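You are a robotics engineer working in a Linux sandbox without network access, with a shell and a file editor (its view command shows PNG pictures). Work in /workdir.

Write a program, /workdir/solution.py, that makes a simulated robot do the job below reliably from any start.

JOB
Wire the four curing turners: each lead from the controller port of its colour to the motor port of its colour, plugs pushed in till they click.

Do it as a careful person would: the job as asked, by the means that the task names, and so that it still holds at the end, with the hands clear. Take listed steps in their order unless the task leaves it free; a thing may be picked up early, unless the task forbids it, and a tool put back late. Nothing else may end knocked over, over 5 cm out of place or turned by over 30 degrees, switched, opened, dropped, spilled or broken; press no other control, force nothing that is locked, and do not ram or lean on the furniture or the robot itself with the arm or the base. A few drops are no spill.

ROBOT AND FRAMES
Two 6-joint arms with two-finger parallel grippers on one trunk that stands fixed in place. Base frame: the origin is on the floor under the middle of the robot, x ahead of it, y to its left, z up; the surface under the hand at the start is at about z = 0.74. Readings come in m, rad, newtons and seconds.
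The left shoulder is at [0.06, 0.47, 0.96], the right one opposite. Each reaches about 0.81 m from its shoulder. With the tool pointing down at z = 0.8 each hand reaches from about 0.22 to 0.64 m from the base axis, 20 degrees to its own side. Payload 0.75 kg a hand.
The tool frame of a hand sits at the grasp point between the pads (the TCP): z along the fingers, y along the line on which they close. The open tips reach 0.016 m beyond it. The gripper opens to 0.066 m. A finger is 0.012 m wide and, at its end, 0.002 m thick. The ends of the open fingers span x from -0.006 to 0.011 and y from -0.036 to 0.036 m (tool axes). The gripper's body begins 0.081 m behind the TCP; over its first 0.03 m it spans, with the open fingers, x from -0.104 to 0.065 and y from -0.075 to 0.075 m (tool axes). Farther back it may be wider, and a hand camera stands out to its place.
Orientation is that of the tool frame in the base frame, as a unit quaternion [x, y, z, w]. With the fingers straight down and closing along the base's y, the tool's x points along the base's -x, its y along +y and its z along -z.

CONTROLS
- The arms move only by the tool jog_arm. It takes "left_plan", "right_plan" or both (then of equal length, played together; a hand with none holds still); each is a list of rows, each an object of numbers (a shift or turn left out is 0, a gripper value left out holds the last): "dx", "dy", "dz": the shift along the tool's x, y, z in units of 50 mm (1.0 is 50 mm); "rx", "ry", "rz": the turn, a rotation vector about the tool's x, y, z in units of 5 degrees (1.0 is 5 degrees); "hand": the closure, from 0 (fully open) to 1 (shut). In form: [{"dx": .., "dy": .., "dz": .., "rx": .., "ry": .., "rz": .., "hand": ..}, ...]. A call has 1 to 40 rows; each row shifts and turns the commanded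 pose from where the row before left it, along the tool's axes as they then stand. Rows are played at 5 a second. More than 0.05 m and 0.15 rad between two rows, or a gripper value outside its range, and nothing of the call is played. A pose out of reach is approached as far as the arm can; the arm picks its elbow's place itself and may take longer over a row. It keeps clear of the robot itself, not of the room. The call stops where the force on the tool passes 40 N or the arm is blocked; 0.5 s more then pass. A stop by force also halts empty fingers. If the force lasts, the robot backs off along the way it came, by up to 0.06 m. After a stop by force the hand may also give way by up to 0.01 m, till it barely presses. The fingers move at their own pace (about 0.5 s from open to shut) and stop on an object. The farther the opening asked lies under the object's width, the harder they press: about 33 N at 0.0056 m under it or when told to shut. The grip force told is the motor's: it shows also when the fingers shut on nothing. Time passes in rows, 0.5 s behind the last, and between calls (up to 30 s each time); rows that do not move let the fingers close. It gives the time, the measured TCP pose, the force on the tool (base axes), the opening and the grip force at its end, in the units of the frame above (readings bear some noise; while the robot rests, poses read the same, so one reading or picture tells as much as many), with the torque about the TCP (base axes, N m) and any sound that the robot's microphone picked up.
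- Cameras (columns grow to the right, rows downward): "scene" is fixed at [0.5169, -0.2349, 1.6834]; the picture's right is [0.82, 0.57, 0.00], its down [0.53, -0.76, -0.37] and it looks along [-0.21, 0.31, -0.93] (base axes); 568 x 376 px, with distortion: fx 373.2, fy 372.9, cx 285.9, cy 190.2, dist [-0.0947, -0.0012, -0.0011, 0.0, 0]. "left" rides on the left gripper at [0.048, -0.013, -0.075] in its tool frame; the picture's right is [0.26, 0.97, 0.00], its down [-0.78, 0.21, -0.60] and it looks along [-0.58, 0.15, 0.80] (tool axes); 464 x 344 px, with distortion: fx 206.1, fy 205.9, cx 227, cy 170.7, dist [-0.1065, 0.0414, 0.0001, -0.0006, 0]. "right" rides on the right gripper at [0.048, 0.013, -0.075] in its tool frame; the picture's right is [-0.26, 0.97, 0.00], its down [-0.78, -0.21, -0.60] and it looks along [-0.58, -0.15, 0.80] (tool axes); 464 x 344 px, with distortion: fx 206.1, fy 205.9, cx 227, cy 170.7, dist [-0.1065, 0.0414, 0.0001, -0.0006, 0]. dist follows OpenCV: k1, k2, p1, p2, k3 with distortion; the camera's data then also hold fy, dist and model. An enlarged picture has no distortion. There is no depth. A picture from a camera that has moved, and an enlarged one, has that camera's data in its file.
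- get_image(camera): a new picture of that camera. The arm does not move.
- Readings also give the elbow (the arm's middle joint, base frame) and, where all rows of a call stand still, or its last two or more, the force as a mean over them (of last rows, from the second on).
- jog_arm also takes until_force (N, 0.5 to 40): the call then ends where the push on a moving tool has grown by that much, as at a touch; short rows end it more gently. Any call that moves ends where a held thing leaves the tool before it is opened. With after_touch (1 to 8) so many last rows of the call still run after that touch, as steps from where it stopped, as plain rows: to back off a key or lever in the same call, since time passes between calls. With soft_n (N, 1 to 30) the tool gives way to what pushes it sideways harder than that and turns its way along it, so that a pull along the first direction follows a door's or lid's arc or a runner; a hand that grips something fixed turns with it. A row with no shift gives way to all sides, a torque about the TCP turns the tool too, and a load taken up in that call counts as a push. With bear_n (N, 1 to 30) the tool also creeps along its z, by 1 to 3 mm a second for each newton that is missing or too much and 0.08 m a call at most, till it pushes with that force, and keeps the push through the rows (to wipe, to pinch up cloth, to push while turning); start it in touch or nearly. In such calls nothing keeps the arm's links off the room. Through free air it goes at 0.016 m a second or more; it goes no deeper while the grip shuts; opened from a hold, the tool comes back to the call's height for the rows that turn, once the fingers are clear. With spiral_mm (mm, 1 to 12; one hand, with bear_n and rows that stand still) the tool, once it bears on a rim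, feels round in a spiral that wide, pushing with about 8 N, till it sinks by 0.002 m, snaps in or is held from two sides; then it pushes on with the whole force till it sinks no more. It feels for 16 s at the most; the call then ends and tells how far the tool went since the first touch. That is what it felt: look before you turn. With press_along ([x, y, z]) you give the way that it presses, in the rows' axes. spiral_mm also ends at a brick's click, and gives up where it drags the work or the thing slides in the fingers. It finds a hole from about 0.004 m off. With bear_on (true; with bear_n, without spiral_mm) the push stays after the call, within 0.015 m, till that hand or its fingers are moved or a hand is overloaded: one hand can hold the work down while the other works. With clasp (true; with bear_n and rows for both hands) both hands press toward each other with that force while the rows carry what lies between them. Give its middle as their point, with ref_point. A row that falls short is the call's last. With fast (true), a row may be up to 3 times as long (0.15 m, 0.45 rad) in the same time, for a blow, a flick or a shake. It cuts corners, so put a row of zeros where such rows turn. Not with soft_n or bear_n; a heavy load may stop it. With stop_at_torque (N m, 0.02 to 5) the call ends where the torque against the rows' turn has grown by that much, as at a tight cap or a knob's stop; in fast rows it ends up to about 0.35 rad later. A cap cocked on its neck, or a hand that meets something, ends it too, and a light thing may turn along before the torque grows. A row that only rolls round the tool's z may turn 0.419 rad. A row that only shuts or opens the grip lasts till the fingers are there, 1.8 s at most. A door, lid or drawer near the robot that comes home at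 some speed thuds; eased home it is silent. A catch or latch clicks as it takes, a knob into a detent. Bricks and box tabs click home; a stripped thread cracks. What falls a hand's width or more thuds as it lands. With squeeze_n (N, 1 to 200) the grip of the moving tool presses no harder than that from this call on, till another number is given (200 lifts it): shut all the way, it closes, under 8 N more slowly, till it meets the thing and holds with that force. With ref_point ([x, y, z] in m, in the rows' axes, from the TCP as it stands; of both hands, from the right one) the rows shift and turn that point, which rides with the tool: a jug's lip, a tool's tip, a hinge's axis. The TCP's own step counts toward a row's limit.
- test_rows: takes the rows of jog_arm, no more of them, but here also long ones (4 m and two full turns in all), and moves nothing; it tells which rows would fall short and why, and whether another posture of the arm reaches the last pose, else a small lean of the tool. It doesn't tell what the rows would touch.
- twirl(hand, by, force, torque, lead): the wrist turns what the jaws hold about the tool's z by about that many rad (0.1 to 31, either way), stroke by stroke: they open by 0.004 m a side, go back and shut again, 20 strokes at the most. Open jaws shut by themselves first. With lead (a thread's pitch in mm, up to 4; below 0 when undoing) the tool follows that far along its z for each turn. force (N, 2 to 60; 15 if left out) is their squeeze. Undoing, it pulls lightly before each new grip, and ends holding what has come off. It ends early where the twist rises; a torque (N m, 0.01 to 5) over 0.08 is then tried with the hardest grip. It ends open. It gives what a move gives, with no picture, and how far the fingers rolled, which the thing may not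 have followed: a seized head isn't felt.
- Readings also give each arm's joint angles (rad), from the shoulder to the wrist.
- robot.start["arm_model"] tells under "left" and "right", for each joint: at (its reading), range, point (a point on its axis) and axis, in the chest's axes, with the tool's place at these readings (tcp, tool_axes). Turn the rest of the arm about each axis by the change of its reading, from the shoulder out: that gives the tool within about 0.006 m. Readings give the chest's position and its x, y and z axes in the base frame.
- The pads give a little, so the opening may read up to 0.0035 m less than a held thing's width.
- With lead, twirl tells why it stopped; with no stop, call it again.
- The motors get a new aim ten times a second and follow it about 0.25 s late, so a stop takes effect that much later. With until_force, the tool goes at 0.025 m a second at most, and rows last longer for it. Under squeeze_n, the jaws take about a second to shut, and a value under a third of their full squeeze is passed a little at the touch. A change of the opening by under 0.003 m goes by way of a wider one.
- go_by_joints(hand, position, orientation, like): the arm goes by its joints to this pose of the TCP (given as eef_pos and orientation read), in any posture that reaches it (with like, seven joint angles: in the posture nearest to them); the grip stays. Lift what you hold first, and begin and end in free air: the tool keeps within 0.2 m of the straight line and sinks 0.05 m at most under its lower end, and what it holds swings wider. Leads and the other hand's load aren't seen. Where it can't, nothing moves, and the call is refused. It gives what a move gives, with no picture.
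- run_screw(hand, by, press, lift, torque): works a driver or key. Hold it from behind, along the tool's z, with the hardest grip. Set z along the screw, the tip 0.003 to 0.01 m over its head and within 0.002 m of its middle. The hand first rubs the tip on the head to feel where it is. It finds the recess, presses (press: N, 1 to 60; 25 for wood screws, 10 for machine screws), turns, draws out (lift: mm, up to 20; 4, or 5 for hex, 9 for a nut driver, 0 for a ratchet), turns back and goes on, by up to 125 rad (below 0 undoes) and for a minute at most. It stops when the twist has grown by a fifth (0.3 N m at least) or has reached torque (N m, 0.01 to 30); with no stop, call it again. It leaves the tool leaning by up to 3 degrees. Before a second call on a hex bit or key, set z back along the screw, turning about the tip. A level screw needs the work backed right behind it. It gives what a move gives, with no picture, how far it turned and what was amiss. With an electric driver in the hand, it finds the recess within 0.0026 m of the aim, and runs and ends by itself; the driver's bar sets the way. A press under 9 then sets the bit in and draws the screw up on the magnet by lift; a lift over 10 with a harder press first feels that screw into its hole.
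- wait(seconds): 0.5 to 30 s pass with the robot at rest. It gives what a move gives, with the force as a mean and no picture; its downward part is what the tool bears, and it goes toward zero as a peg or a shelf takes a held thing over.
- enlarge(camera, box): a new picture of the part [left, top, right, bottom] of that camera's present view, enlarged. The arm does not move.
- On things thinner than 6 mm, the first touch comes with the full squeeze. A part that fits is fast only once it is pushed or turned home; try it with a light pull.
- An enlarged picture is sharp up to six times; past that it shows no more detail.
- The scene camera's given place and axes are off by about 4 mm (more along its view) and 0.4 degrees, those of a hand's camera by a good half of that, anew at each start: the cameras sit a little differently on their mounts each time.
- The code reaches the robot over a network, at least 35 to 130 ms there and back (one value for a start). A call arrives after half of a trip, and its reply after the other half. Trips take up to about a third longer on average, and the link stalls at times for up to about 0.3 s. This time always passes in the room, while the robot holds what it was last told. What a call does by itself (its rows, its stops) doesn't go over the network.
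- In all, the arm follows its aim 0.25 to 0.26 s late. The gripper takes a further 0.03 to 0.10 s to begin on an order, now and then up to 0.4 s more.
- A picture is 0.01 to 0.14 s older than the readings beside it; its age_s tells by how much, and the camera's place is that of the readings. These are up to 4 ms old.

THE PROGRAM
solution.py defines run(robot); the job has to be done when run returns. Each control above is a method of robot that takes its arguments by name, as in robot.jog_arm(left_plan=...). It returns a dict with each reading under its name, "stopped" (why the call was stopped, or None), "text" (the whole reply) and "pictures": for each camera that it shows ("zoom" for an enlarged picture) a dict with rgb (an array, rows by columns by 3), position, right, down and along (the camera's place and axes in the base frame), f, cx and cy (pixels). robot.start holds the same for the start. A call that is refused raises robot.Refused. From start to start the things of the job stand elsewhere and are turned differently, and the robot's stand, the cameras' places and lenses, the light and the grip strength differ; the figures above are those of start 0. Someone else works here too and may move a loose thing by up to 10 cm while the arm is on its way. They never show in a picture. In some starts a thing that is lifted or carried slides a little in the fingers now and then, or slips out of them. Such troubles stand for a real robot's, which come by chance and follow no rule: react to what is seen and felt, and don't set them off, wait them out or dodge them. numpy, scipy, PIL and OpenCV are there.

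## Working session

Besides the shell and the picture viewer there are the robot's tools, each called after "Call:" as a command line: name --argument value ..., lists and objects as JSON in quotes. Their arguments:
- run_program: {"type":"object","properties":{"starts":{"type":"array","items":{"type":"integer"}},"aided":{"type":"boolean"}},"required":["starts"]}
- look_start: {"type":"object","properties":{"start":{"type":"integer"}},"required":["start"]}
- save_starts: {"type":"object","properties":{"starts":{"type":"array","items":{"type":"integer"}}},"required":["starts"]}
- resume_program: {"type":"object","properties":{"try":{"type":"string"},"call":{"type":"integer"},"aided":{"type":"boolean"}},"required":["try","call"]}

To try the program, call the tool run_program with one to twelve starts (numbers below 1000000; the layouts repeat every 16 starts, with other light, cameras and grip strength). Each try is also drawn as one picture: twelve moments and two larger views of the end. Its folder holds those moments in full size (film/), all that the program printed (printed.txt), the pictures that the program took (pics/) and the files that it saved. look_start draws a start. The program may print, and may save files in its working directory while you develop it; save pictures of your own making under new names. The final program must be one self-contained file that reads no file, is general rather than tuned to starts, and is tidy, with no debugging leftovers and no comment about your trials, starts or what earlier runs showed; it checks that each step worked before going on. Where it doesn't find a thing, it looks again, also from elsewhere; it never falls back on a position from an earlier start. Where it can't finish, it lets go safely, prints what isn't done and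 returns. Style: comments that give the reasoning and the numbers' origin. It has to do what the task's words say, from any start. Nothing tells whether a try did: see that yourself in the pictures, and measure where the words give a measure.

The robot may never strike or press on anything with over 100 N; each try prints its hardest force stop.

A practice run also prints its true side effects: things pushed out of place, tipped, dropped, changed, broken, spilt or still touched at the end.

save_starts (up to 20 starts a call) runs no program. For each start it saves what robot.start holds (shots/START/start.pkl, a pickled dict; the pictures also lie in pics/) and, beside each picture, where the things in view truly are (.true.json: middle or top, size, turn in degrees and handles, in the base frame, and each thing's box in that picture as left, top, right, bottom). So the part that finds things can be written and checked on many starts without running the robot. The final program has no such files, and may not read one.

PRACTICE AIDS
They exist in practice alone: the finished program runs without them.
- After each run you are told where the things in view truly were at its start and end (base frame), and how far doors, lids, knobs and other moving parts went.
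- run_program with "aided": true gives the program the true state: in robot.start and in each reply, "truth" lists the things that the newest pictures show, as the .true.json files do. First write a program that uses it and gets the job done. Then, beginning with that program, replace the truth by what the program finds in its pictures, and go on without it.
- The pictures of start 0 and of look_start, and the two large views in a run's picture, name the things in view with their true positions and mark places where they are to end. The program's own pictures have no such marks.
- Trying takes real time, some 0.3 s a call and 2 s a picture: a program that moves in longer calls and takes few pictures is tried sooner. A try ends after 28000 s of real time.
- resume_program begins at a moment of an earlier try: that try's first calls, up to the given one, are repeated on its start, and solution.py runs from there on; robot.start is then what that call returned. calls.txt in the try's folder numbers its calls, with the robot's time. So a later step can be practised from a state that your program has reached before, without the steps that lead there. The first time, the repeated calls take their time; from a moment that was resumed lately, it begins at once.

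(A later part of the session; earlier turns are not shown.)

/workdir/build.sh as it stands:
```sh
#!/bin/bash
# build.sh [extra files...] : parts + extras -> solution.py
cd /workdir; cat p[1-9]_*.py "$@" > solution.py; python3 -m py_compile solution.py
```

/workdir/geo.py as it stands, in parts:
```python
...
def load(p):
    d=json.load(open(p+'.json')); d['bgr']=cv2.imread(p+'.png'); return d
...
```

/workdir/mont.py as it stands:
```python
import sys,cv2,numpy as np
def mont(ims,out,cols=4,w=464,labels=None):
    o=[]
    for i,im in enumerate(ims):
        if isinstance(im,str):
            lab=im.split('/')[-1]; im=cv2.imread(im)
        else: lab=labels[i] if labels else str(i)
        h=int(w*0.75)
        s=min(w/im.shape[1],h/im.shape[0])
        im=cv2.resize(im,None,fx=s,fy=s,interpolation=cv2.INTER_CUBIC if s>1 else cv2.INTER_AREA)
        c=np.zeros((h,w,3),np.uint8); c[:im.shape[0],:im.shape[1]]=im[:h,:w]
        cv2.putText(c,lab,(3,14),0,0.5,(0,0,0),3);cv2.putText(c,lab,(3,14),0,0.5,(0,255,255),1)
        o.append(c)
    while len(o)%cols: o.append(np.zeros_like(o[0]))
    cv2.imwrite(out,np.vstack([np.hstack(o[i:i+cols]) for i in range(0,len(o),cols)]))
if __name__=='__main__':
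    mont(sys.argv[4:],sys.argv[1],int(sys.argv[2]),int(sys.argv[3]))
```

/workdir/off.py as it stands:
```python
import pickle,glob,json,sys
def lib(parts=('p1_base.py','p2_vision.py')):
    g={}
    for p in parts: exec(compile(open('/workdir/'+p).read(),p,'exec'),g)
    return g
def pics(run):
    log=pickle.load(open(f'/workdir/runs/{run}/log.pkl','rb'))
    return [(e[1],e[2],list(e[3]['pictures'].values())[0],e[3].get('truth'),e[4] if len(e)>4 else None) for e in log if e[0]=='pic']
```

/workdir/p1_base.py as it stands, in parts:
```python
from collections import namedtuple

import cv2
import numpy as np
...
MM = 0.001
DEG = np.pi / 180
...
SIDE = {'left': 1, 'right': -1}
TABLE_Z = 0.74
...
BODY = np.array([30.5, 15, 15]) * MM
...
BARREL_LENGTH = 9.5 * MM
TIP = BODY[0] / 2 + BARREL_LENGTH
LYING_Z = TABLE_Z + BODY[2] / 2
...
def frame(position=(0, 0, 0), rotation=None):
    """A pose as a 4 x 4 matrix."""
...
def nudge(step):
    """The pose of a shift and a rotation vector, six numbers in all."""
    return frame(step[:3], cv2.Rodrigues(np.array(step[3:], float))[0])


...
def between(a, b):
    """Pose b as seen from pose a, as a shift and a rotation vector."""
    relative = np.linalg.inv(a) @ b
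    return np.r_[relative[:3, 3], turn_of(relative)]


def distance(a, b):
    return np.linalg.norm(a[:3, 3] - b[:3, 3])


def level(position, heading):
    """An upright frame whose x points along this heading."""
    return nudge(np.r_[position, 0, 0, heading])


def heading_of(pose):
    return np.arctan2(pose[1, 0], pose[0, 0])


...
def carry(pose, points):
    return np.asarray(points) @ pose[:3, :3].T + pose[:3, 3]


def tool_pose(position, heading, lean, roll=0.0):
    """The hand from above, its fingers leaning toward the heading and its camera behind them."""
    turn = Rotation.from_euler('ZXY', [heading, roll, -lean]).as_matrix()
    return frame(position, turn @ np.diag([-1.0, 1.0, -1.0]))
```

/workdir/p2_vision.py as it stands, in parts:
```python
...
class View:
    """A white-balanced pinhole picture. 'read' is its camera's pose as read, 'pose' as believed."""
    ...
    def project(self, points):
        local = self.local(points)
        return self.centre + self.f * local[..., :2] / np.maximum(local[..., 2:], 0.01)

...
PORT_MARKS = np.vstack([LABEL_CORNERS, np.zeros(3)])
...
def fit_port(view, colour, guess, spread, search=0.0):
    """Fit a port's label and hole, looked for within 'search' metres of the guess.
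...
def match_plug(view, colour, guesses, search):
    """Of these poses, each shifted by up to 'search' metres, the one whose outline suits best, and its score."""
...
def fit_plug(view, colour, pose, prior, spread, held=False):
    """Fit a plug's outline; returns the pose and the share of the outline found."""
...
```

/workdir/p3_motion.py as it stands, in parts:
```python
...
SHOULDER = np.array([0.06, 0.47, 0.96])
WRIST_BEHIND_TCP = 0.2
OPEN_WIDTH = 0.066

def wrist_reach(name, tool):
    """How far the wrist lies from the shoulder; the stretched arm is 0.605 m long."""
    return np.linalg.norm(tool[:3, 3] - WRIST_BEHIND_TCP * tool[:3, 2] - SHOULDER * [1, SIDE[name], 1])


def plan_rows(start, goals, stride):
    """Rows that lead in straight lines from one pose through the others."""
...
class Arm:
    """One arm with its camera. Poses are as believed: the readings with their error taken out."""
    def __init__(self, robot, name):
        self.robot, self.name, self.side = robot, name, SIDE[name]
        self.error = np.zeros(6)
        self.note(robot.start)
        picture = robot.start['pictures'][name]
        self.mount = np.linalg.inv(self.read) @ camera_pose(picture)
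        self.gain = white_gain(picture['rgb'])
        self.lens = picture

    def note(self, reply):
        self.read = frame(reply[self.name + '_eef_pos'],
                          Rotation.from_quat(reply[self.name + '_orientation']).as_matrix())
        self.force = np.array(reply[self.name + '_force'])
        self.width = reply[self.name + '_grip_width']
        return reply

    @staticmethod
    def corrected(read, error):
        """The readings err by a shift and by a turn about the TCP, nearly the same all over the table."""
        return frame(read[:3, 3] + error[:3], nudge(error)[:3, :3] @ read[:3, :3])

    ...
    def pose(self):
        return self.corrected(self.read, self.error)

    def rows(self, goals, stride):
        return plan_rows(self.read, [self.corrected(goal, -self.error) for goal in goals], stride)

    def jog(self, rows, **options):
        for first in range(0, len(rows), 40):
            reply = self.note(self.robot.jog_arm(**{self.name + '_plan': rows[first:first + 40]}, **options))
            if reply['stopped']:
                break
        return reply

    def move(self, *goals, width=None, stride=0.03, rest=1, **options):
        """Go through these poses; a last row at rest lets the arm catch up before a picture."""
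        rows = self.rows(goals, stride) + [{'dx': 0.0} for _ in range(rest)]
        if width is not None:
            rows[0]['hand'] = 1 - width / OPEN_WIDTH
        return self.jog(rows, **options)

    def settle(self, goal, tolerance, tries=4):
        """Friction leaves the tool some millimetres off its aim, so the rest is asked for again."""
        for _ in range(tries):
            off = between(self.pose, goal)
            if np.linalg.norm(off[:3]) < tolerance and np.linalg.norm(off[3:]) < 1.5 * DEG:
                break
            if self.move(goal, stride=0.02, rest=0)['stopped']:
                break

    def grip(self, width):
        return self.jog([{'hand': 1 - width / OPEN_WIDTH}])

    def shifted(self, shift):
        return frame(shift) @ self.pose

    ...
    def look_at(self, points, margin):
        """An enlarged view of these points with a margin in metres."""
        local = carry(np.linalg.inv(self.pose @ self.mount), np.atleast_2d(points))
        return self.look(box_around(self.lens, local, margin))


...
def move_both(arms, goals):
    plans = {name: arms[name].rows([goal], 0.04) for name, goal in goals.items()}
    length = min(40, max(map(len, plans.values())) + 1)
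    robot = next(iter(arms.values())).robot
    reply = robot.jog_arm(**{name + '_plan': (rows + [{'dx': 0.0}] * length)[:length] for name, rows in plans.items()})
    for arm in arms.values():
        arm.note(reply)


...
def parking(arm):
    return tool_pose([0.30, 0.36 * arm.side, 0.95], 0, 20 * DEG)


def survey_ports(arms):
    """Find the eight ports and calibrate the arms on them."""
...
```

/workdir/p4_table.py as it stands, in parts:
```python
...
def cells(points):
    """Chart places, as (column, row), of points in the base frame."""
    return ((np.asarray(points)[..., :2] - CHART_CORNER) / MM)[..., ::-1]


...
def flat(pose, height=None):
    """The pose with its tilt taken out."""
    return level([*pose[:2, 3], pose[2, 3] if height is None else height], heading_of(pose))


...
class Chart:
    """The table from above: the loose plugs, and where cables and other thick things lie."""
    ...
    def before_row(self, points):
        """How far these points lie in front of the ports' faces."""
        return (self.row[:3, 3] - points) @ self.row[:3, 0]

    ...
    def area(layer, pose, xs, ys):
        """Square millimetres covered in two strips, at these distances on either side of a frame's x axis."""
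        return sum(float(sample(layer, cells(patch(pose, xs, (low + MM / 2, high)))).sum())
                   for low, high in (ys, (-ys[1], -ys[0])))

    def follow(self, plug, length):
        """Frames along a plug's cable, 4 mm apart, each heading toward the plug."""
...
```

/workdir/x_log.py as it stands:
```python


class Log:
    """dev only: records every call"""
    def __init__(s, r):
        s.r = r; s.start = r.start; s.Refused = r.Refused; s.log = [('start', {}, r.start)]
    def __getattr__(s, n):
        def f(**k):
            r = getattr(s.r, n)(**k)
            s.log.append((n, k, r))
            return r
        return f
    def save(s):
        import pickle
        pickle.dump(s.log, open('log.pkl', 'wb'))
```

```bash
cd /workdir && python3 - <<'E'
s=open('p3_motion.py').read()
s=s.replace('''def wrist_reach(name, tool):
    """How far the wrist lies from the shoulder; the stretched arm is 0.605 m long."""
    return np.linalg.norm(tool[:3, 3] - WRIST_BEHIND_TCP * tool[:3, 2] - SHOULDER * [1, SIDE[name], 1])


''','')
s=s.replace('''    def rows(self, goals, stride):''','''    def wrist(self, tool):
        """Where the wrist would lie from the shoulder for this pose of the tool."""
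        read = self.corrected(tool, -self.error)
        return read[:3, 3] - WRIST_BEHIND_TCP * read[:3, 2] - SHOULDER * [1, self.side, 1]

    def stretch(self, tool):
        return np.linalg.norm(self.wrist(tool))

    def rows(self, goals, stride):''')
s=s.replace('''        self.width = reply[self.name + '_grip_width']
''','''        self.width = reply[self.name + '_grip_width']
        self.heard += [line for line in reply['text'].splitlines() if line.startswith('heard')]
''')
s=s.replace('''        self.error = np.zeros(6)
''','''        self.error = np.zeros(6)
        self.heard = []
''')
open('p3_motion.py','w').write(s)
E
cat > p5_hands.py <<'E'
# ---------------------------------------------------------------- taking hold

LEAN = 22 * DEG
EASY_STRETCH, FULL_STRETCH = 0.55, 0.585
RIG_TOP = 0.84
CARRY_Z = 0.86
# Corners of the hand in the tool's frame: fingertips, fingers, the rack they run on, and the body's two ends.
HAND = np.array([[x, y * side, z] for xs, y, z in (
    ((-0.006, 0.011), 0.016, 0.016), ((-0.015, 0.02), 0.04, -0.04), ((-0.03, 0.03), 0.075, -0.081),
    ((-0.104, 0.065), 0.035, -0.081)) for x in xs for side in (-1, 1)])
Grasp = namedtuple('Grasp', 'cost tool opening held firm on_body')


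def strain(arm, tool, chart):
    """The cost of a pose for this arm: nothing if it is easy, endless if it is out of reach or touches the rig."""
    wrist = arm.wrist(tool)
    corners = carry(tool, HAND)
    # The wrist rolls 175 degrees either way from the line to the shoulder.
    twist = np.arctan2(-tool[1, 0], -tool[0, 0]) - np.arctan2(wrist[1], wrist[0])
    if (np.linalg.norm(wrist) > FULL_STRETCH or abs(twist) > 155 * DEG or corners[:, 0].min() < 0.17
            or np.any((chart.before_row(corners) < 5 * MM) & (corners[:, 2] < RIG_TOP + 5 * MM))):
        return np.inf
    return 0.5 * max(0, np.linalg.norm(wrist) - EASY_STRETCH) / (FULL_STRETCH - EASY_STRETCH)


def on_table(spot, roll, opening):
    """The tool's pose over a spot with its lowest fingertip on the table."""
    tool = tool_pose([*spot[:2, 3], 0], heading_of(spot), LEAN, roll)
    tips = [[x, y, 0.016] for x in (-0.006, 0.011) for y in (-opening / 2, opening / 2)]
    tool[2, 3] = TABLE_Z - carry(tool, tips)[:, 2].min()
    return tool


def holds(plug, chart):
    """Ways to put the fingers round a plug or its cable, as (cost, spot, opening, firm, on the body)."""
    body = flat(plug.pose)
    foreign = np.max([layer for colour, layer in chart.cables.items() if colour != plug.colour], axis=0)
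    # The leaning fingers cover about 10 mm to either side of the TCP, and 6 mm outward from the pads.
    span = (-10 * MM, 10 * MM)
    for along in (-4, 1, -9, 10, -16):
        spot = body @ frame([along * MM, 0, 0])
        # Only a hold near the middle both takes a push and leaves the plug's front free.
        firm = -10 < along < 2
        across = chart.area(chart.any_cable, spot, span, (0, 5 * MM))
        for opening in (28 * MM, 22 * MM):
            flanks = (9.5 * MM, opening / 2 + 6 * MM)
            cost = (chart.area(chart.solid, spot, span, flanks) / 8 + across / 10
                    + chart.area(chart.any_cable, spot, span, flanks) / 250
                    + 0.01 * abs(along + 4) + 0.3 * (opening < 25 * MM))
            yield cost, spot, opening, firm, True
    for number, spot in list(enumerate(chart.follow(plug, 0.1)))[2::2]:
        opening = 16 * MM
        cost = (chart.area(chart.solid, spot, span, (0, opening / 2 + 6 * MM)) / 8
                + chart.area(foreign, spot, span, (0, opening / 2 + 3 * MM)) / 15
                + chart.area(chart.cables[plug.colour], spot, span, (6 * MM, opening / 2 + 3 * MM)) / 15)
        # The farther from the plug, the less it is known where the plug will come to lie.
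        yield cost + 0.6 + 0.06 * number, spot @ frame([-3 * MM, 0, 0]), opening, False, False


def grasps(arm, plug, chart, ways):
    """This arm's cheapest grasp of a plug; one that is not fit for plugging in costs a further move."""
    best = None
    for cost, spot, opening, firm, on_body in sorted(ways, key=lambda way: way[0]):
        for turn, roll in product((0, np.pi), np.array([0, 12, -12]) * DEG):
            facing = spot @ level([-7 * MM * bool(turn) * -1, 0, 0], turn)
            tool = on_table(facing, roll, opening)
            total = cost + strain(arm, tool, chart) + 0.6 * bool(roll) + 2.0 * (not firm or bool(turn))
            if total < (best.cost if best else np.inf):
                held = np.linalg.inv(on_table(facing, 0, opening)) @ flat(plug.pose, LYING_Z)
                best = Grasp(total, tool, opening, held, firm and not turn, on_body)
    return best


def raised(pose, height):
    return frame([0, 0, height]) @ pose


def at_height(pose, z):
    return raised(pose, z - pose[2, 3])


def feel_down(arm, goal, beyond):
    """Lower the tool till it touches; returns how far above the goal it stopped."""
    for _ in range(2):
        # A joint that turns round can pass for a touch, so a stop too high up is tried once more.
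        arm.move(arm.shifted([0, 0, goal[2, 3] - beyond - arm.pose[2, 3]]), stride=0.005, rest=0, until_force=6)
        if arm.pose[2, 3] - goal[2, 3] < 4 * MM:
            break
    return arm.pose[2, 3] - goal[2, 3]


def pick(arm, plug, grasp, row):
    """Take a plug up from the table; returns the grasp, or None with the hand empty and above it."""
    hover = raised(on_table(flat(grasp.tool @ level([0, 0, 0], np.pi)), 0, 0), 0.065)
    hover = raised(grasp.tool, 0.065)
    arm.move(raised(hover, 0.04), hover, width=grasp.opening, stride=0.04, rest=2)
    chart = Chart([arm.look_at(carry(plug.pose, [[0, 0, 0], [-0.04, 0, 0]]), 0.04)], row)
    near = [p for p in chart.plugs if p.colour == plug.colour and distance(p.pose, plug.pose) < 0.03]
    if not near:
        print(f'  the {plug.colour} plug is not where it was seen')
        return None
    plug = min(near, key=lambda p: distance(p.pose, plug.pose))
    grasp = grasps(arm, plug, chart, list(holds(plug, chart)))
    if grasp is None:
        return None
    # The plug's own height tells where the table lies in this arm's readings here.
    goal = raised(grasp.tool, np.clip(plug.pose[2, 3] - LYING_Z, -6 * MM, 6 * MM))
    arm.move(raised(goal, 0.032), width=grasp.opening, rest=0)
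    arm.settle(raised(goal, 0.021), 1.5 * MM, level_only=True)
    above = feel_down(arm, goal, 8 * MM)
    if above < 8 * MM:
        arm.move(arm.shifted([0, 0, 1.5 * MM]), rest=0)
        arm.grip(0)
        wanted = (0.012, 0.0155) if grasp.on_body else (0.001, 0.008)
        if wanted[0] < arm.width < wanted[1]:
            shift = np.linalg.inv(arm.pose) @ frame(goal[:3, 3] - arm.pose[:3, 3]) @ arm.pose
            held = frame(shift[:3, 3] * [1, 0, 1]) @ grasp.held
            arm.move(arm.shifted([0, 0, 0.03]), at_height(arm.pose, CARRY_Z), rest=0)
            return grasp._replace(held=held)
        print(f'  the fingers closed to {arm.width / MM:.1f} mm, not on the {plug.colour} plug')
        arm.grip(grasp.opening)
    else:
        print(f'  a finger stopped {above / MM:.0f} mm above the table')
    arm.move(arm.shifted([0, 0, 0.06]), rest=0)
    return None


def put_down(arm, grasp, spot):
    """Lay the held plug on a spot; one that hangs by its cable is drawn backward into line."""
    goal = spot @ np.linalg.inv(grasp.held)
    start = goal if grasp.on_body else frame(0.03 * spot[:3, 0]) @ goal
    arm.move(at_height(arm.pose, max(arm.pose[2, 3], CARRY_Z)), at_height(start, CARRY_Z), raised(start, 0.025), rest=0)
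    arm.settle(raised(goal, 0.012), 4 * MM, level_only=True)
    feel_down(arm, goal, 6 * MM)
    arm.grip(grasp.opening)
    arm.move(arm.shifted([0, 0, 0.06]), rest=0)


# ---------------------------------------------------------------- plugging in

def facing(port, held, gap, roll):
    """The tool's pose that puts the held plug's tip this far before a port."""
    return port @ nudge([-TIP - gap, 0, 0, roll, 0, 0]) @ np.linalg.inv(held)


def roll_for(arm, port, held):
    """The least roll about the round barrel that brings a port within easy reach, and the stretch then."""
    for roll in np.arange(0, 25, 3) * DEG * -arm.side:
        stretch = arm.stretch(facing(port, held, -BARREL_LENGTH, roll))
        if stretch < EASY_STRETCH:
            break
    return roll, stretch


def sight(arm, colour, held, port):
    """Look between the fingers at the held plug and its port; either comes back as None if it is unclear."""
    view = arm.look_at(np.vstack([carry(port, PORT_MARKS), carry(arm.pose @ held, [[-REAR, 0, 0]])]), 0.010)
    tipped = [arm.pose @ held @ nudge([0, 0, 0, 0, pitch * DEG, 0]) for pitch in (0, -6, 6, -12, 12)]
    guess, _ = match_plug(view, colour, tipped, 7 * MM)
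    # The pads fix its roll and heading; it can slide between them and tip.
    plug, share = fit_plug(view, colour, guess, arm.pose @ held, [0.003, 0.0025, 0.003, DEG, 5 * DEG, DEG], held=True)
    seen, label, hole = fit_port(view, colour, port, [0.008] * 3 + [1.5 * DEG] * 3, 0.012)
    return (np.linalg.inv(arm.pose) @ plug if share > 0.5 else None), (seen if label > 0.35 else None)


def plug_in(arm, colour, held, port):
    """Push the held plug into a port till it clicks; if it doesn't, it is still in the hand or lost."""
    roll, _ = roll_for(arm, port, held)
    arm.move(at_height(facing(port, held, 0.035, roll), CARRY_Z), rest=0)
    for attempt in range(3):
        # Every step leads forward: a joint that turns round sticks and throws the tool off by a centimetre.
        arm.move(facing(port, held, 0.035, roll), rest=0)
        for gap in (0.024, 0.016, 0.010):
            if arm.width < 0.011:
                print(f'  the {colour} plug slipped out of the fingers')
                return False
            arm.move(facing(port, held, gap, roll), rest=1)
            now, seen = sight(arm, colour, held, port)
            held, port = (held if now is None else now), (port if seen is None else seen)
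        for gap in (0.006, 0.003):
            arm.move(facing(port, held, gap, roll), rest=0)
        axis = [float(v) for v in arm.pose[:3, :3].T @ port[:3, 0]]
        arm.heard.clear()
        arm.jog([{'dx': 0.0}] * 3, bear_n=14 + 3 * attempt, spiral_mm=4 + attempt, press_along=axis)
        if any('snap' in sound for sound in arm.heard):
            arm.grip(0.028)
            arm.move(arm.shifted([0, 0, 0.03]), arm.shifted([-0.02, 0, 0.08]), rest=0)
            return True
        print(f'  no click from the {colour} plug')
        arm.move(arm.shifted(-0.015 * port[:3, 0] + [0, 0, 0.004]), rest=0)
    return False


E
cat > p6_job.py <<'E'
# ---------------------------------------------------------------- the job

# The cable is 0.36 m long; its ends can lie about this far apart before it pulls.
SLACK_SPAN = 0.28


class Job:
    def __init__(self, arms, ports):
        self.arms, self.ports = arms, ports
        self.row = level(np.mean([p[:3, 3] for p in ports.values()], axis=0),
                         np.mean([heading_of(p) for p in ports.values()]))
        self.filled = set()
        self.misses = []

    def watch_pose(self, arm, shift=0.0):
        return tool_pose([self.row[0, 3] - 0.225 + shift, 0.2 * arm.side, 1.10], 0, 15 * DEG) @ nudge(
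            [0, 0, 0, 0, 0, 15 * DEG * arm.side])

    def look(self):
        move_both(self.arms, {name: self.watch_pose(arm) for name, arm in self.arms.items()})
        return Chart([arm.look([left, 0, left + 170, 128]) for arm in self.arms.values() for left in (65, 219)], self.row)

    def free_ports(self, colour):
        return [name for name in self.ports if name[0] == colour and name not in self.filled]

    def partner(self, plug, chart):
        """Where the lead's other plug is, or None if that is unknown."""
        others = [p.pose for p in chart.plugs if p.colour == plug.colour and p is not plug]
        others += [self.ports[name] @ frame([-BODY[0] / 2, 0, 0]) for name in self.filled if name[0] == plug.colour]
        return others[0] if others else None

    def pull(self, plug, goal, chart):
        """The cost of dragging the lead's other plug along."""
        partner = self.partner(plug, chart)
        if partner is None:
            return 0.0
        return 15 * max(0, distance(*(p @ frame([-REAR, 0, 0]) for p in (partner, goal))) - SLACK_SPAN)

    def best_port(self, arm, plug, held, chart):
        """The cheapest free port for this plug within this arm's reach, as (cost, name)."""
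        options = [(np.inf, None)]
        for name in self.free_ports(plug.colour):
            port = self.ports[name]
            roll, stretch = roll_for(arm, port, held)
            if stretch < FULL_STRETCH:
                options.append((abs(roll) + 15 * max(0, stretch - EASY_STRETCH) + 2 * distance(plug.pose, port)
                                + self.pull(plug, port, chart), name))
        return min(options, key=lambda option: option[0])

    def best_spot(self, arm, plug, grasp, chart):
        """Where to lay a plug so that an arm which reaches its port can take it well, as (cost, pose)."""
        usual = np.linalg.inv(on_table(frame([-4 * MM, 0, 0]), 0, 0)) @ frame([0, 0, LYING_Z])
        takers = [a for a in self.arms.values() if self.best_port(a, plug, usual, chart)[1]]
        clutter = np.max([chart.solid * 3] + [layer * (0.3 if colour == plug.colour else 1)
                                              for colour, layer in chart.cables.items()], axis=0)
        best = (np.inf, None)
        for x, y, heading in product(np.arange(0.32, self.row[0, 3] - 0.065, 0.015), np.arange(-0.27, 0.271, 0.015),
                                     np.array([0, 25, -25, 60, -60, 100, -100]) * DEG):
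            spot = level([x, y, LYING_Z], heading)
            cost = 0.5 * heading ** 2 + 2 * distance(spot, plug.pose)
            if cost > best[0]:
                continue
            cost += strain(arm, spot @ np.linalg.inv(grasp.held), chart) + self.pull(plug, spot, chart)
            if cost > best[0]:
                continue
            cost += min([strain(a, spot @ np.linalg.inv(usual), chart) for a in takers] + [5.0])
            if cost > best[0]:
                continue
            cost += (chart.area(clutter, spot, (-0.03, 0.03), (0, 0.022)) / 150
                     + chart.area(chart.solid, spot, (-0.05, 0.04), (0, 0.035)) / 400)
            if cost < best[0]:
                best = (cost, spot)
        return best

    def choose(self, chart):
        """The plug to take next, with the arm and its grasp."""
        options = []
        for plug in chart.plugs:
            if not self.free_ports(plug.colour):
                continue
            ways = list(holds(plug, chart))
            span = distance(*(self.ports[plug.colour, kind] for kind in ('motor', 'controller')))
            for arm in self.arms.values():
                grasp = grasps(arm, plug, chart, ways)
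                if grasp is None:
                    continue
                cost = self.best_port(arm, plug, grasp.held, chart)[0] if grasp.firm else np.inf
                if cost == np.inf:
                    cost = self.best_spot(arm, plug, grasp, chart)[0] + 2.0 * grasp.firm
                misses = sum(colour == plug.colour and distance(pose, plug.pose) < 0.02 for colour, pose in self.misses)
                options.append((grasp.cost + cost + 1.5 * misses + 4 * span, plug, arm, grasp))
        return min(options, key=lambda option: option[0])[1:] if options else None

    def step(self):
        chart = self.look()
        choice = self.choose(chart)
        if choice is None:
            print('no plug to take')
            return
        plug, arm, grasp = choice
        print(f'{arm.name} hand takes the {plug.colour} plug at {plug.pose[:2, 3].round(3)}')
        grasp = pick(arm, plug, grasp, self.row)
        if grasp is None:
            self.misses.append((plug.colour, plug.pose))
            return
        name = self.best_port(arm, plug, grasp.held, chart)[1] if grasp.firm else None
        if name and plug_in(arm, plug.colour, grasp.held, self.ports[name]):
            print(f'  clicked into the {name[1]}')
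            self.filled.add(name)
        elif arm.width > 0.001:
            spot = self.best_spot(arm, plug, grasp, chart)[1]
            print(f'  laid down at {spot[:2, 3].round(3)}')
            put_down(arm, grasp, spot)


def run(robot):
    arms = {name: Arm(robot, name) for name in SIDE}
    move_both(arms, {name: parking(arm) for name, arm in arms.items()})
    ports = survey_ports(arms)
    job = Job(arms, ports)
    for _ in range(24):
        if len(job.filled) == len(ports):
            break
        job.step()
    job.look()
    print('not plugged in:', [name for name in ports if name not in job.filled])
E
python3 - <<'E'
s=open('/workdir/p1_base.py').read()
s=s.replace("from collections import namedtuple\n","from collections import namedtuple\nfrom itertools import product\n",1)
open('/workdir/p1_base.py','w').write(s)
s=open('/workdir/p3_motion.py').read()
a=s.index("    def settle("); b=s.index("    def grip(")
s=s[:a]+'''    def settle(self, goal, tolerance, level_only=True):
        """Friction leaves the tool some millimetres off its aim, so the rest is asked for again."""
        for _ in range(6):
            self.move(goal, stride=0.02, rest=0)
            off = self.pose[:3, 3] - goal[:3, 3]
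            if np.linalg.norm(off * [1, 1, 0.3]) < tolerance:
                break

'''+s[b:]
s=s.replace('''    reply = robot.jog_arm(**{name + '_plan': (rows + [{'dx': 0.0}] * length)[:length] for name, rows in plans.items()})''','''    plans = {name + '_plan': (rows + [{'dx': 0.0}] * length)[:length] for name, rows in plans.items()}
    reply = robot.jog_arm(**{key: [dict(rows[0], hand=0.0)] + rows[1:] for key, rows in plans.items()})''')
open('/workdir/p3_motion.py','w').write(s)
s=open('/workdir/p5_hands.py').read()
s=s.replace("    hover = raised(on_table(flat(grasp.tool @ level([0, 0, 0], np.pi)), 0, 0), 0.065)\n","")
s=s.replace("facing = spot @ level([-7 * MM * bool(turn) * -1, 0, 0], turn)","facing = spot @ level([0, 0, 0], turn)")
open('/workdir/p5_hands.py','w').write(s)
E
cat > x_dev.py <<'E'


# ======== dev only
import pickle as _pk, time as _time, traceback as _tb
_notes = open('notes.txt', 'w')
def note(*a):
    print(*a, file=_notes, flush=True)
def fmt(T): return f'{(T[:3,3]*1000).round(1)} h{heading_of(T)/DEG:.0f}'
class Log:
    def __init__(s, r):
        s.r = r; s.start = r.start; s.Refused = r.Refused; s.log = [('start', {}, r.start)]; s.npic = 0; s.truth = r.start.get('truth')
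    def __getattr__(s, n):
        def f(**k):
            r = getattr(s.r, n)(**k)
            slim = dict(r)
            if r.get('pictures'):
                s.npic += 1
                slim['pictures'] = {c: {a: b for a, b in p.items() if a != 'rgb'} for c, p in r['pictures'].items()}
            if r.get('truth'): s.truth = r['truth']
            s.log.append((n, k, slim))
            ex = [l[:110] for l in r['text'].split('\n') if l.startswith(('heard', 'stopped', 'the '))]
            if ex and not 'until_force' in k: note(f'    [{len(s.log)-1}]', ex)
            return r
        return f
    def save(s): _pk.dump(s.log, open('log.pkl', 'wb'))
_R = [None]
def at(): return f'[{len(_R[0].log)-1} p{_R[0].npic}]'
def wrapf(name, after):
    old = globals()[name]
    def f(*a, **k):
        r = old(*a, **k); after(r, *a, **k); return r
    globals()[name] = f
def _tip(arm, held, port):
    rel = between(port, arm.pose @ held @ frame([TIP, 0, 0])); return f'{(rel[:3]*1000).round(1)} {(rel[3:]/DEG).round(0)}'
_last = {}
wrapf('fit_plug', lambda r, *a, **k: _last.update(plug=r[1]))
wrapf('fit_port', lambda r, *a, **k: _last.update(port=r[1:]))
def _sight(r, arm, colour, held, port):
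    h, p = (held if r[0] is None else r[0]), (port if r[1] is None else r[1]); _last.update(h=h, p=p)
    d = between(held, h)
    note('   ', at(), f'sight plug {_last["plug"]:.2f} moved {(d[:3]*1000).round(1)} {d[4]/DEG:.0f} port {_last["port"][0]:.2f} {_last["port"][1]:.2f} moved {(between(port, p)[:3]*1000).round(1)} tip', _tip(arm, h, p))
wrapf('sight', _sight)
wrapf('feel_down', lambda r, arm, goal, b: note('   ', at(), f'feel_down above {r*1000:.1f} off', (between(flat(goal @ level([0,0,0], np.pi)), arm.pose)[:2]*1000).round(1)))
wrapf('pick', lambda r, arm, *a: note('   ', at(), 'pick', r and (round(r.cost, 2), r.opening, r.firm, r.on_body), 'width', arm.width))
_jog = Arm.jog
def _jog2(self, rows, **o):
    if 'bear_n' in o: note('   ', at(), 'before push', _tip(self, _last['h'], _last['p']), 'stretch', round(self.stretch(self.pose), 3), self.force)
    r = _jog(self, rows, **o)
    if 'bear_n' in o: note('   ', at(), 'after push', _tip(self, _last['h'], _last['p']), self.force, self.width)
    return r
Arm.jog = _jog2
_ci = Chart.__init__
def _ci2(self, views, row):
    _ci(self, views, row)
    note('   ', at(), 'chart', '; '.join(f'{p.colour[0]} {fmt(p.pose)} {p.share:.2f}' for p in self.plugs))
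    if len(views) > 1:
        im = np.full(CHART_CELLS + (3,), 255, np.float32)
        for c, bgr in dict(red=(0, 0, 255), yellow=(0, 200, 230), green=(0, 170, 0), blue=(255, 80, 0)).items():
            a = self.cables[c][..., None]; im = im * (1 - a) + a * np.array(bgr)
        im = (im * (1 - 0.35 * self.solid[..., None])).astype(np.uint8)
        for p in self.plugs:
            q = np.int32(cells(carry(p.pose, [[-0.015, 0, 0], [0.025, 0, 0]])))
            cv2.line(im, tuple(map(int, q[0])), tuple(map(int, q[1])), dict(red=(0, 0, 255), yellow=(0, 200, 230), green=(0, 170, 0), blue=(255, 80, 0))[p.colour], 5)
        cv2.line(im, (0, int(cells(row[:3, 3])[1])), (1100, int(cells(row[:3, 3])[1])), (0, 0, 0), 1)
        cv2.line(im, (550, 0), (550, 15), (0, 0, 0), 1)
        cv2.imwrite(f'chart{len(_R[0].log)-1:04d}.png', im[::-1, ::-1][40:, 130:-130])
Chart.__init__ = _ci2
_print = print
def print(*a, **k):
    if 'file' in k: return _print(*a, **k)
    note(at(), *a)
    if a and not str(a[0]).startswith(('left', 'right', '  clicked', '  laid')): _print(*a)
_run = run
def run(robot):
    np.set_printoptions(suppress=True, linewidth=200)
    _R[0] = Log(robot)
    try:
        _run(_R[0])
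    except Exception:
        _print(_tb.format_exc()[-900:])
    finally:
        _R[0].save()
E
./build.sh x_dev.py; cat > /tmp/t.py <<'E'
import sys; sys.path.insert(0,'/workdir')
import pickle,numpy as np,time,glob
from off import lib
g=lib(sorted(p.split('/')[-1] for p in glob.glob('/workdir/p[1-9]_*.py'))); globals().update(g)
np.set_printoptions(suppress=True,linewidth=200,precision=3)
log=pickle.load(open('/workdir/runs/010_start0/log.pkl','rb'))
class R: start=log[0][2]
arms={n:Arm(R,n) for n in SIDE}
ports,err=pickle.load(open('/workdir/runs/007_start0/cal.pkl','rb'))
for n in arms: arms[n].error=err[n]
job=Job(arms,ports); views=[]
for n,k,r in log:
    if n=='get_image' and k['camera']!='scene':
        a=arms[k['camera']]; v=View(r['pictures'][k['camera']],a.gain); v.pose=a.corrected(v.read@np.linalg.inv(a.mount),a.error)@a.mount; views.append(v)
t=time.time(); ch=Chart(views,job.row); print(time.time()-t)
for p in ch.plugs: print(p.colour,p.pose[:3,3],round(heading_of(p.pose)/DEG),round(p.share,2),len(ch.follow(p,0.1)))
t=time.time(); c=job.choose(ch); print(time.time()-t); print(c[0].colour,c[0].pose[:3,3],c[1].name,c[2])
E
python3 /tmp/t.py
```

```text
6.635753393173218
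green [0.471 0.225 0.746] 2 0.97 0
blue [0.433 0.035 0.745] -19 1.0 8
blue [0.451 0.103 0.745] -19 0.99 23
yellow [ 0.41  -0.046  0.746] -12 1.0 6
green [0.469 0.164 0.747] -167 0.73 0
blue [0.43  0.05  0.746] -17 1.0 0
red [ 0.385 -0.136  0.747] 20 1.0 1
red [ 0.407 -0.202  0.747] 18 1.0 25
yellow [ 0.406 -0.074  0.748] -6 1.0 2
yellow [ 0.411 -0.019  0.747] -8 1.0 10
yellow [ 0.401 -0.087  0.747] -9 1.0 12
green [0.475 0.201 0.746] 5 0.78 0
blue [0.45  0.147 0.746] -14 0.99 8
blue [0.431 0.079 0.746] -14 1.0 11
8.729942560195923
blue [0.451 0.103 0.745] left Grasp(cost=0.0, tool=array([[-0.876,  0.328,  0.354,  0.447],
       [ 0.304,  0.945, -0.123,  0.104],
       [-0.375,  0.   , -0.927,  0.759],
       [ 0.   ,  0.   ,  0.   ,  1.   ]]), opening=0.028, held=array([[-0.927, -0.   , -0.375,  0.001],
       [ 0.   ,  1.   ,  0.   ,  0.   ],
       [ 0.375,  0.   , -0.927,  0.012],
       [ 0.   ,  0.   ,  0.   ,  1.   ]]), firm=True, on_body=True)
```

```bash
cd /workdir && cat > /tmp/t2.py <<'E'
import sys; sys.path.insert(0,'/workdir')
import pickle,numpy as np,time,glob,json
from off import lib
g=lib(sorted(p.split('/')[-1] for p in glob.glob('/workdir/p[1-9]_*.py'))); globals().update(g)
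np.set_printoptions(suppress=True,linewidth=200,precision=1)
ports,err=pickle.load(open('/workdir/runs/007_start0/cal.pkl','rb'))
for n in err: print('cal',n,err[n][:3]*1e3,err[n][3:]/DEG)
for s in (0,13,15,8):
    log=pickle.load(open(f'/workdir/runs/010_start{s}/log.pkl','rb'))
    class R: start=log[0][2]
    arms={n:Arm(R,n) for n in SIDE}
    truth=[t for t in json.load(open(f'/workdir/shots/{s}/pics/000_scene.true.json'))['things'] if 'plug' in t['name']]
    items=[(n,R.start['pictures'][n]) for n in SIDE]+[(k['camera'],r['pictures'][k['camera']]) for n,k,r in log if n=='get_image' and k['camera']!='scene']
    for name,pic in sorted(items,key=lambda i:i[0]):
        a=arms[name]; v=View(pic,a.gain); read=v.read@np.linalg.inv(a.mount)
        ch=Chart([v],level([0.52,0,0],0))
        obs=[]
        for p in ch.plugs:
            if p.share<0.85: continue
            c=[t for t in truth if t['name'].startswith(p.colour)]
            t=min(c,key=lambda t:np.linalg.norm(np.array(t['centre'])-p.pose[:3,3]))
            if np.linalg.norm(np.array(t['centre'])-p.pose[:3,3])>0.032: continue
            T=level(t['centre'],np.radians(t['yaw']+90))
            pts=np.array([[-0.012,0,0],[0.012,0,0]])
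            obs.append((carry(T,pts),v.project(carry(p.pose,pts))))
        if len(obs)<3: continue
        P=np.vstack([o[0] for o in obs]); U=np.vstack([o[1] for o in obs])
        def f(e):
            v.pose=Arm.corrected(read,e)@a.mount
            return np.r_[(v.project(P)-U).ravel()/0.6,e[:3]/0.005,e[3:]/(6*DEG)]
        r=least_squares(f,np.zeros(6),loss='soft_l1')
        print(s,name,read[:3,3]*1e3,len(obs),'err',r.x[:3]*1e3,r.x[3:]/DEG,'rms',np.sqrt(np.mean(r.fun[:-6]**2)).round(2))
E
python3 /tmp/t2.py
```

```text
cal left [ 0.8 -7.1  7.2] [-0.3 -0.8 -1.4]
cal right [-0.8  7.1  9.3] [-2.1 -2.7  2.3]
0 left [ 361.1  211.4 1041.3] 3 err [-0.7  0.8  2.4] [ 1.2 -2.1 -0.4] rms 0.67
0 right [339.7 -91.9 979.9] 6 err [ 4.3  0.8 -1.9] [-3.2 -3.2  1.7] rms 0.55
0 right [ 357.  -285.3  960.4] 3 err [0.8 2.8 3.1] [-4.6 -2.6  2. ] rms 0.63
0 right [ 356.3 -103.6  961.4] 6 err [ 4.1  1.7 -0.8] [-3.1 -3.1  1.9] rms 0.58
13 left [ 378.9  274.6 1078.2] 6 err [-0.1 -2.3  1.7] [-2.3 -1.5  1.8] rms 0.42
13 left [358.5 284.1 958.3] 5 err [-1.4 -2.9  2.8] [-2.5 -1.3  2. ] rms 0.69
13 left [355.6  98.  957.2] 4 err [-3.1 -3.9  5.9] [-3.  -0.1  1.7] rms 0.47
13 right [338.7 -94.9 980. ] 4 err [4.1 2.7 0.7] [-3.7 -4.7 -0.1] rms 0.46
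13 right [ 360.1 -101.1  958.3] 3 err [3.1 3.3 1. ] [-3.3 -4.7  0.4] rms 0.41
15 left [ 305.5  179.8 1079.4] 3 err [ 1.  -1.4 -1.1] [ 0.8 -0.2 -3.4] rms 0.78
15 left [365.2  94.4 959.5] 4 err [ 5.  -0.6 -0.5] [ 0.7  1.  -3.4] rms 1.02
8 left [358.7 101.7 954.2] 5 err [-1.1  9.4 -4.4] [ 1.5  2.9 -0.6] rms 1.32
8 right [ 276.5  -83.8 1051.6] 6 err [0.8 0.6 0.8] [-0.4 -0.1 -1.9] rms 0.51
8 right [ 358.8 -284.7  958.2] 3 err [ 0.2 -1.4  0.9] [ 0.4  0.  -1.7] rms 0.52
8 right [ 359.  -100.5  960.9] 5 err [-0.2  1.6  0.9] [-0.3 -0.2 -2.3] rms 0.49
```

```bash
cd /workdir
cat > x_cal.py <<'E'
def run(robot):
    robot = Log(robot)
    arms = {name: Arm(robot, name) for name in SIDE}
    def watch(arm, x=0.28): return tool_pose([x, 0.2 * arm.side, 1.10], 0, 15 * DEG) @ nudge([0, 0, 0, 0, 0, 15 * DEG * arm.side])
    move_both(arms, {n: watch(a) for n, a in arms.items()})
    for arm in arms.values():
        arm.look()
        for left in (65, 219): arm.look([left, 0, left + 170, 128])
    for arm in arms.values():
        for x, y, z, lean in [(0.37, 0.02, 0.92, 45), (0.37, 0.20, 0.92, 45)]:
            arm.move(tool_pose([x, y * arm.side, z], 0, lean * DEG) @ nudge([0, 0, 0, 0, 0, 10 * DEG * arm.side]), width=OPEN_WIDTH, stride=0.04, rest=2)
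            for left in (20, 147, 274): arm.look([left, 5, left + 170, 132])
        for x, y, z, lean, h in [(0.42, 0.25, 0.86, 22, 0), (0.42, 0.15, 0.86, 22, 40), (0.42, 0.05, 0.86, 22, -40), (0.40, 0.0, 0.86, 22, 0)]:
            arm.move(tool_pose([x, y * arm.side, z], h * DEG, lean * DEG), stride=0.04, rest=2)
            arm.look()
        arm.move(watch(arm), stride=0.04)
    robot.save()
E
./build.sh x_log.py x_cal.py
```

```text
(no output)
```

Call:
run_program --starts '[0,13,15,8,6,3]'

```text
start 0: the program ran to its end; ended at 37 s after 41 calls; force stops 0; side effects: none; picture: runs/011_start0/film.png
truly, at the start (base frame, m): green lead middle [0.37, 0.199, 0.744]; green plug middle [0.47, 0.241, 0.747], turned -85.0 degrees; green plug middle [0.476, 0.175, 0.747], turned -86.0 degrees; blue lead middle [0.341, 0.121, 0.744]; blue plug middle [0.45, 0.125, 0.748], turned -106.0 degrees; blue plug middle [0.432, 0.061, 0.747], turned -106.0 degrees; yellow lead middle [0.306, -0.048, 0.743]; yellow plug middle [0.413, -0.031, 0.747], turned -99.0 degrees; yellow plug middle [0.403, -0.097, 0.747], turned -99.0 degrees; red lead middle [0.296, -0.219, 0.743]; red plug middle [0.384, -0.155, 0.747], turned -72.0 degrees; red plug middle [0.405, -0.218, 0.747], turned -72.0 degrees
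truly, at the end (base frame, m): green lead middle [0.37, 0.199, 0.744]; green plug middle [0.47, 0.241, 0.747], turned -85.0 degrees; green plug middle [0.476, 0.175, 0.747], turned -86.0 degrees; blue lead middle [0.341, 0.121, 0.744]; blue plug middle [0.45, 0.125, 0.748], turned -106.0 degrees; blue plug middle [0.432, 0.061, 0.747], turned -106.0 degrees; yellow lead middle [0.306, -0.048, 0.743]; yellow plug middle [0.413, -0.031, 0.747], turned -99.0 degrees; yellow plug middle [0.403, -0.097, 0.747], turned -99.0 degrees; red lead middle [0.296, -0.219, 0.743]; red plug middle [0.384, -0.155, 0.747], turned -72.0 degrees; red plug middle [0.405, -0.218, 0.747], turned -72.0 degrees

start 13: the program ran to its end; ended at 37 s after 41 calls; force stops 0; side effects: none; picture: runs/011_start13/film.png
truly, at the start (base frame, m): green lead middle [0.352, 0.267, 0.743]; green plug middle [0.428, 0.345, 0.747], turned -62.0 degrees; green plug middle [0.459, 0.287, 0.747], turned -62.0 degrees; blue lead middle [0.318, 0.201, 0.745]; blue plug middle [0.423, 0.228, 0.747], turned -94.0 degrees; blue plug middle [0.42, 0.161, 0.747], turned -94.0 degrees; yellow lead middle [0.359, 0.115, 0.743]; yellow plug middle [0.467, 0.107, 0.747], turned -112.0 degrees; yellow plug middle [0.443, 0.046, 0.747], turned -111.0 degrees; red lead middle [0.365, -0.045, 0.743]; red plug middle [0.467, -0.006, 0.747], turned -87.0 degrees; red plug middle [0.47, -0.072, 0.747], turned -87.0 degrees
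truly, at the end (base frame, m): green lead middle [0.352, 0.267, 0.743]; green plug middle [0.459, 0.287, 0.747], turned -62.0 degrees; blue lead middle [0.318, 0.201, 0.745]; blue plug middle [0.423, 0.228, 0.747], turned -94.0 degrees; blue plug middle [0.42, 0.161, 0.747], turned -94.0 degrees; yellow lead middle [0.359, 0.115, 0.743]; yellow plug middle [0.467, 0.107, 0.747], turned -112.0 degrees; yellow plug middle [0.443, 0.046, 0.747], turned -111.0 degrees; red lead middle [0.365, -0.045, 0.743]; red plug middle [0.467, -0.006, 0.747], turned -87.0 degrees; red plug middle [0.47, -0.072, 0.747], turned -87.0 degrees

start 15: the program ran to its end; ended at 38 s after 41 calls; force stops 0; side effects: none; picture: runs/011_start15/film.png
truly, at the start (base frame, m): green lead middle [0.295, 0.231, 0.745]; green plug middle [0.404, 0.255, 0.747], turned -94.0 degrees; green plug middle [0.393, 0.191, 0.747], turned -96.0 degrees; blue lead middle [0.293, 0.12, 0.744]; blue plug middle [0.402, 0.111, 0.747], turned -114.0 degrees; blue plug middle [0.377, 0.049, 0.747], turned -112.0 degrees; yellow lead middle [0.365, -0.006, 0.75]; yellow plug middle [0.465, 0.037, 0.747], turned -84.0 degrees; yellow plug middle [0.473, -0.028, 0.747], turned -84.0 degrees; red lead middle [0.356, -0.053, 0.743]; red plug middle [0.464, -0.072, 0.747], turned -118.0 degrees; red plug middle [0.433, -0.13, 0.747], turned -118.0 degrees
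truly, at the end (base frame, m): green lead middle [0.295, 0.231, 0.745]; green plug middle [0.404, 0.255, 0.747], turned -94.0 degrees; green plug middle [0.393, 0.191, 0.747], turned -96.0 degrees; blue lead middle [0.293, 0.12, 0.744]; blue plug middle [0.402, 0.111, 0.747], turned -114.0 degrees; blue plug middle [0.377, 0.049, 0.747], turned -112.0 degrees; yellow lead middle [0.365, -0.006, 0.75]; yellow plug middle [0.465, 0.037, 0.747], turned -84.0 degrees; yellow plug middle [0.473, -0.028, 0.747], turned -84.0 degrees; red lead middle [0.356, -0.053, 0.743]; red plug middle [0.464, -0.072, 0.747], turned -118.0 degrees; red plug middle [0.433, -0.13, 0.747], turned -118.0 degrees

start 8: the program ran to its end; ended at 38 s after 41 calls; force stops 0; side effects: none; picture: runs/011_start8/film.png
truly, at the start (base frame, m): green lead middle [0.302, 0.192, 0.743]; green plug middle [0.405, 0.229, 0.747], turned -88.0 degrees; green plug middle [0.407, 0.163, 0.747], turned -88.0 degrees; blue lead middle [0.327, -0.023, 0.743]; blue plug middle [0.433, 0.017, 0.747], turned -88.0 degrees; blue plug middle [0.429, -0.049, 0.747], turned -88.0 degrees; yellow lead middle [0.336, -0.048, 0.744]; yellow plug middle [0.44, -0.016, 0.747], turned -90.0 degrees; yellow plug middle [0.44, -0.082, 0.747], turned -90.0 degrees; red lead middle [0.363, -0.197, 0.743]; red plug middle [0.469, -0.173, 0.747], turned -95.0 degrees; red plug middle [0.464, -0.239, 0.747], turned -95.0 degrees
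truly, at the end (base frame, m): green lead middle [0.302, 0.192, 0.743]; green plug middle [0.405, 0.229, 0.747], turned -88.0 degrees; green plug middle [0.407, 0.163, 0.747], turned -88.0 degrees; blue lead middle [0.327, -0.023, 0.743]; blue plug middle [0.433, 0.017, 0.747], turned -88.0 degrees; blue plug middle [0.429, -0.049, 0.747], turned -88.0 degrees; yellow lead middle [0.336, -0.048, 0.744]; yellow plug middle [0.44, -0.016, 0.747], turned -90.0 degrees; yellow plug middle [0.44, -0.082, 0.747], turned -90.0 degrees; red lead middle [0.363, -0.197, 0.743]; red plug middle [0.469, -0.173, 0.747], turned -95.0 degrees; red plug middle [0.464, -0.239, 0.747], turned -95.0 degrees

start 6: the program ran to its end; ended at 38 s after 41 calls; force stops 0; side effects: none; picture: runs/011_start6/film.png
truly, at the start (base frame, m): green lead middle [0.278, 0.116, 0.745]; green plug middle [0.374, 0.166, 0.747], turned -78.0 degrees; green plug middle [0.387, 0.103, 0.748], turned -84.0 degrees; blue lead middle [0.284, 0.041, 0.743]; blue plug middle [0.393, 0.041, 0.747], turned -107.0 degrees; blue plug middle [0.373, -0.022, 0.747], turned -107.0 degrees; yellow lead middle [0.292, -0.149, 0.743]; yellow plug middle [0.4, -0.134, 0.747], turned -100.0 degrees; yellow plug middle [0.389, -0.199, 0.747], turned -100.0 degrees; red lead middle [0.292, -0.346, 0.743]; red plug middle [0.398, -0.319, 0.747], turned -93.0 degrees; red plug middle [0.394, -0.385, 0.747], turned -93.0 degrees
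truly, at the end (base frame, m): green lead middle [0.278, 0.116, 0.745]; green plug middle [0.374, 0.166, 0.747], turned -78.0 degrees; green plug middle [0.387, 0.103, 0.748], turned -84.0 degrees; blue lead middle [0.284, 0.041, 0.743]; blue plug middle [0.393, 0.041, 0.747], turned -107.0 degrees; blue plug middle [0.373, -0.022, 0.747], turned -107.0 degrees; yellow lead middle [0.292, -0.149, 0.743]; yellow plug middle [0.4, -0.134, 0.747], turned -100.0 degrees; yellow plug middle [0.389, -0.199, 0.747], turned -100.0 degrees; red lead middle [0.292, -0.346, 0.743]; red plug middle [0.398, -0.319, 0.747], turned -93.0 degrees; red plug middle [0.394, -0.385, 0.747], turned -93.0 degrees

start 3: the program ran to its end; ended at 36 s after 41 calls; force stops 0; side effects: none; picture: runs/011_start3/film.png
truly, at the start (base frame, m): green lead middle [0.351, 0.187, 0.743]; green plug middle [0.461, 0.189, 0.747], turned -103.0 degrees; green plug middle [0.44, 0.125, 0.747], turned -108.0 degrees; blue lead middle [0.331, 0.071, 0.743]; blue plug middle [0.435, 0.038, 0.747], turned -121.0 degrees; blue plug middle [0.399, -0.013, 0.747], turned -125.0 degrees; yellow lead middle [0.299, -0.152, 0.743]; yellow plug middle [0.38, -0.079, 0.747], turned -66.0 degrees; yellow plug middle [0.407, -0.139, 0.747], turned -66.0 degrees; red lead middle [0.266, -0.22, 0.744]; red plug middle [0.373, -0.198, 0.747], turned -96.0 degrees; red plug middle [0.366, -0.263, 0.747], turned -96.0 degrees
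truly, at the end (base frame, m): green lead middle [0.351, 0.187, 0.743]; green plug middle [0.461, 0.189, 0.747], turned -103.0 degrees; green plug middle [0.44, 0.125, 0.747], turned -108.0 degrees; blue lead middle [0.331, 0.071, 0.743]; blue plug middle [0.435, 0.038, 0.747], turned -121.0 degrees; blue plug middle [0.399, -0.013, 0.747], turned -125.0 degrees; yellow lead middle [0.299, -0.152, 0.743]; yellow plug middle [0.38, -0.079, 0.747], turned -66.0 degrees; yellow plug middle [0.407, -0.139, 0.747], turned -66.0 degrees; red lead middle [0.266, -0.22, 0.744]; red plug middle [0.373, -0.198, 0.747], turned -96.0 degrees; red plug middle [0.366, -0.263, 0.747], turned -96.0 degrees
```

```bash
cd /workdir && python3 mont.py v/a.png 4 464 $(for s in 0 13 6; do ls runs/011_start$s/pics/*zoom.png | head -4; done)
```

```text
(no output)
```

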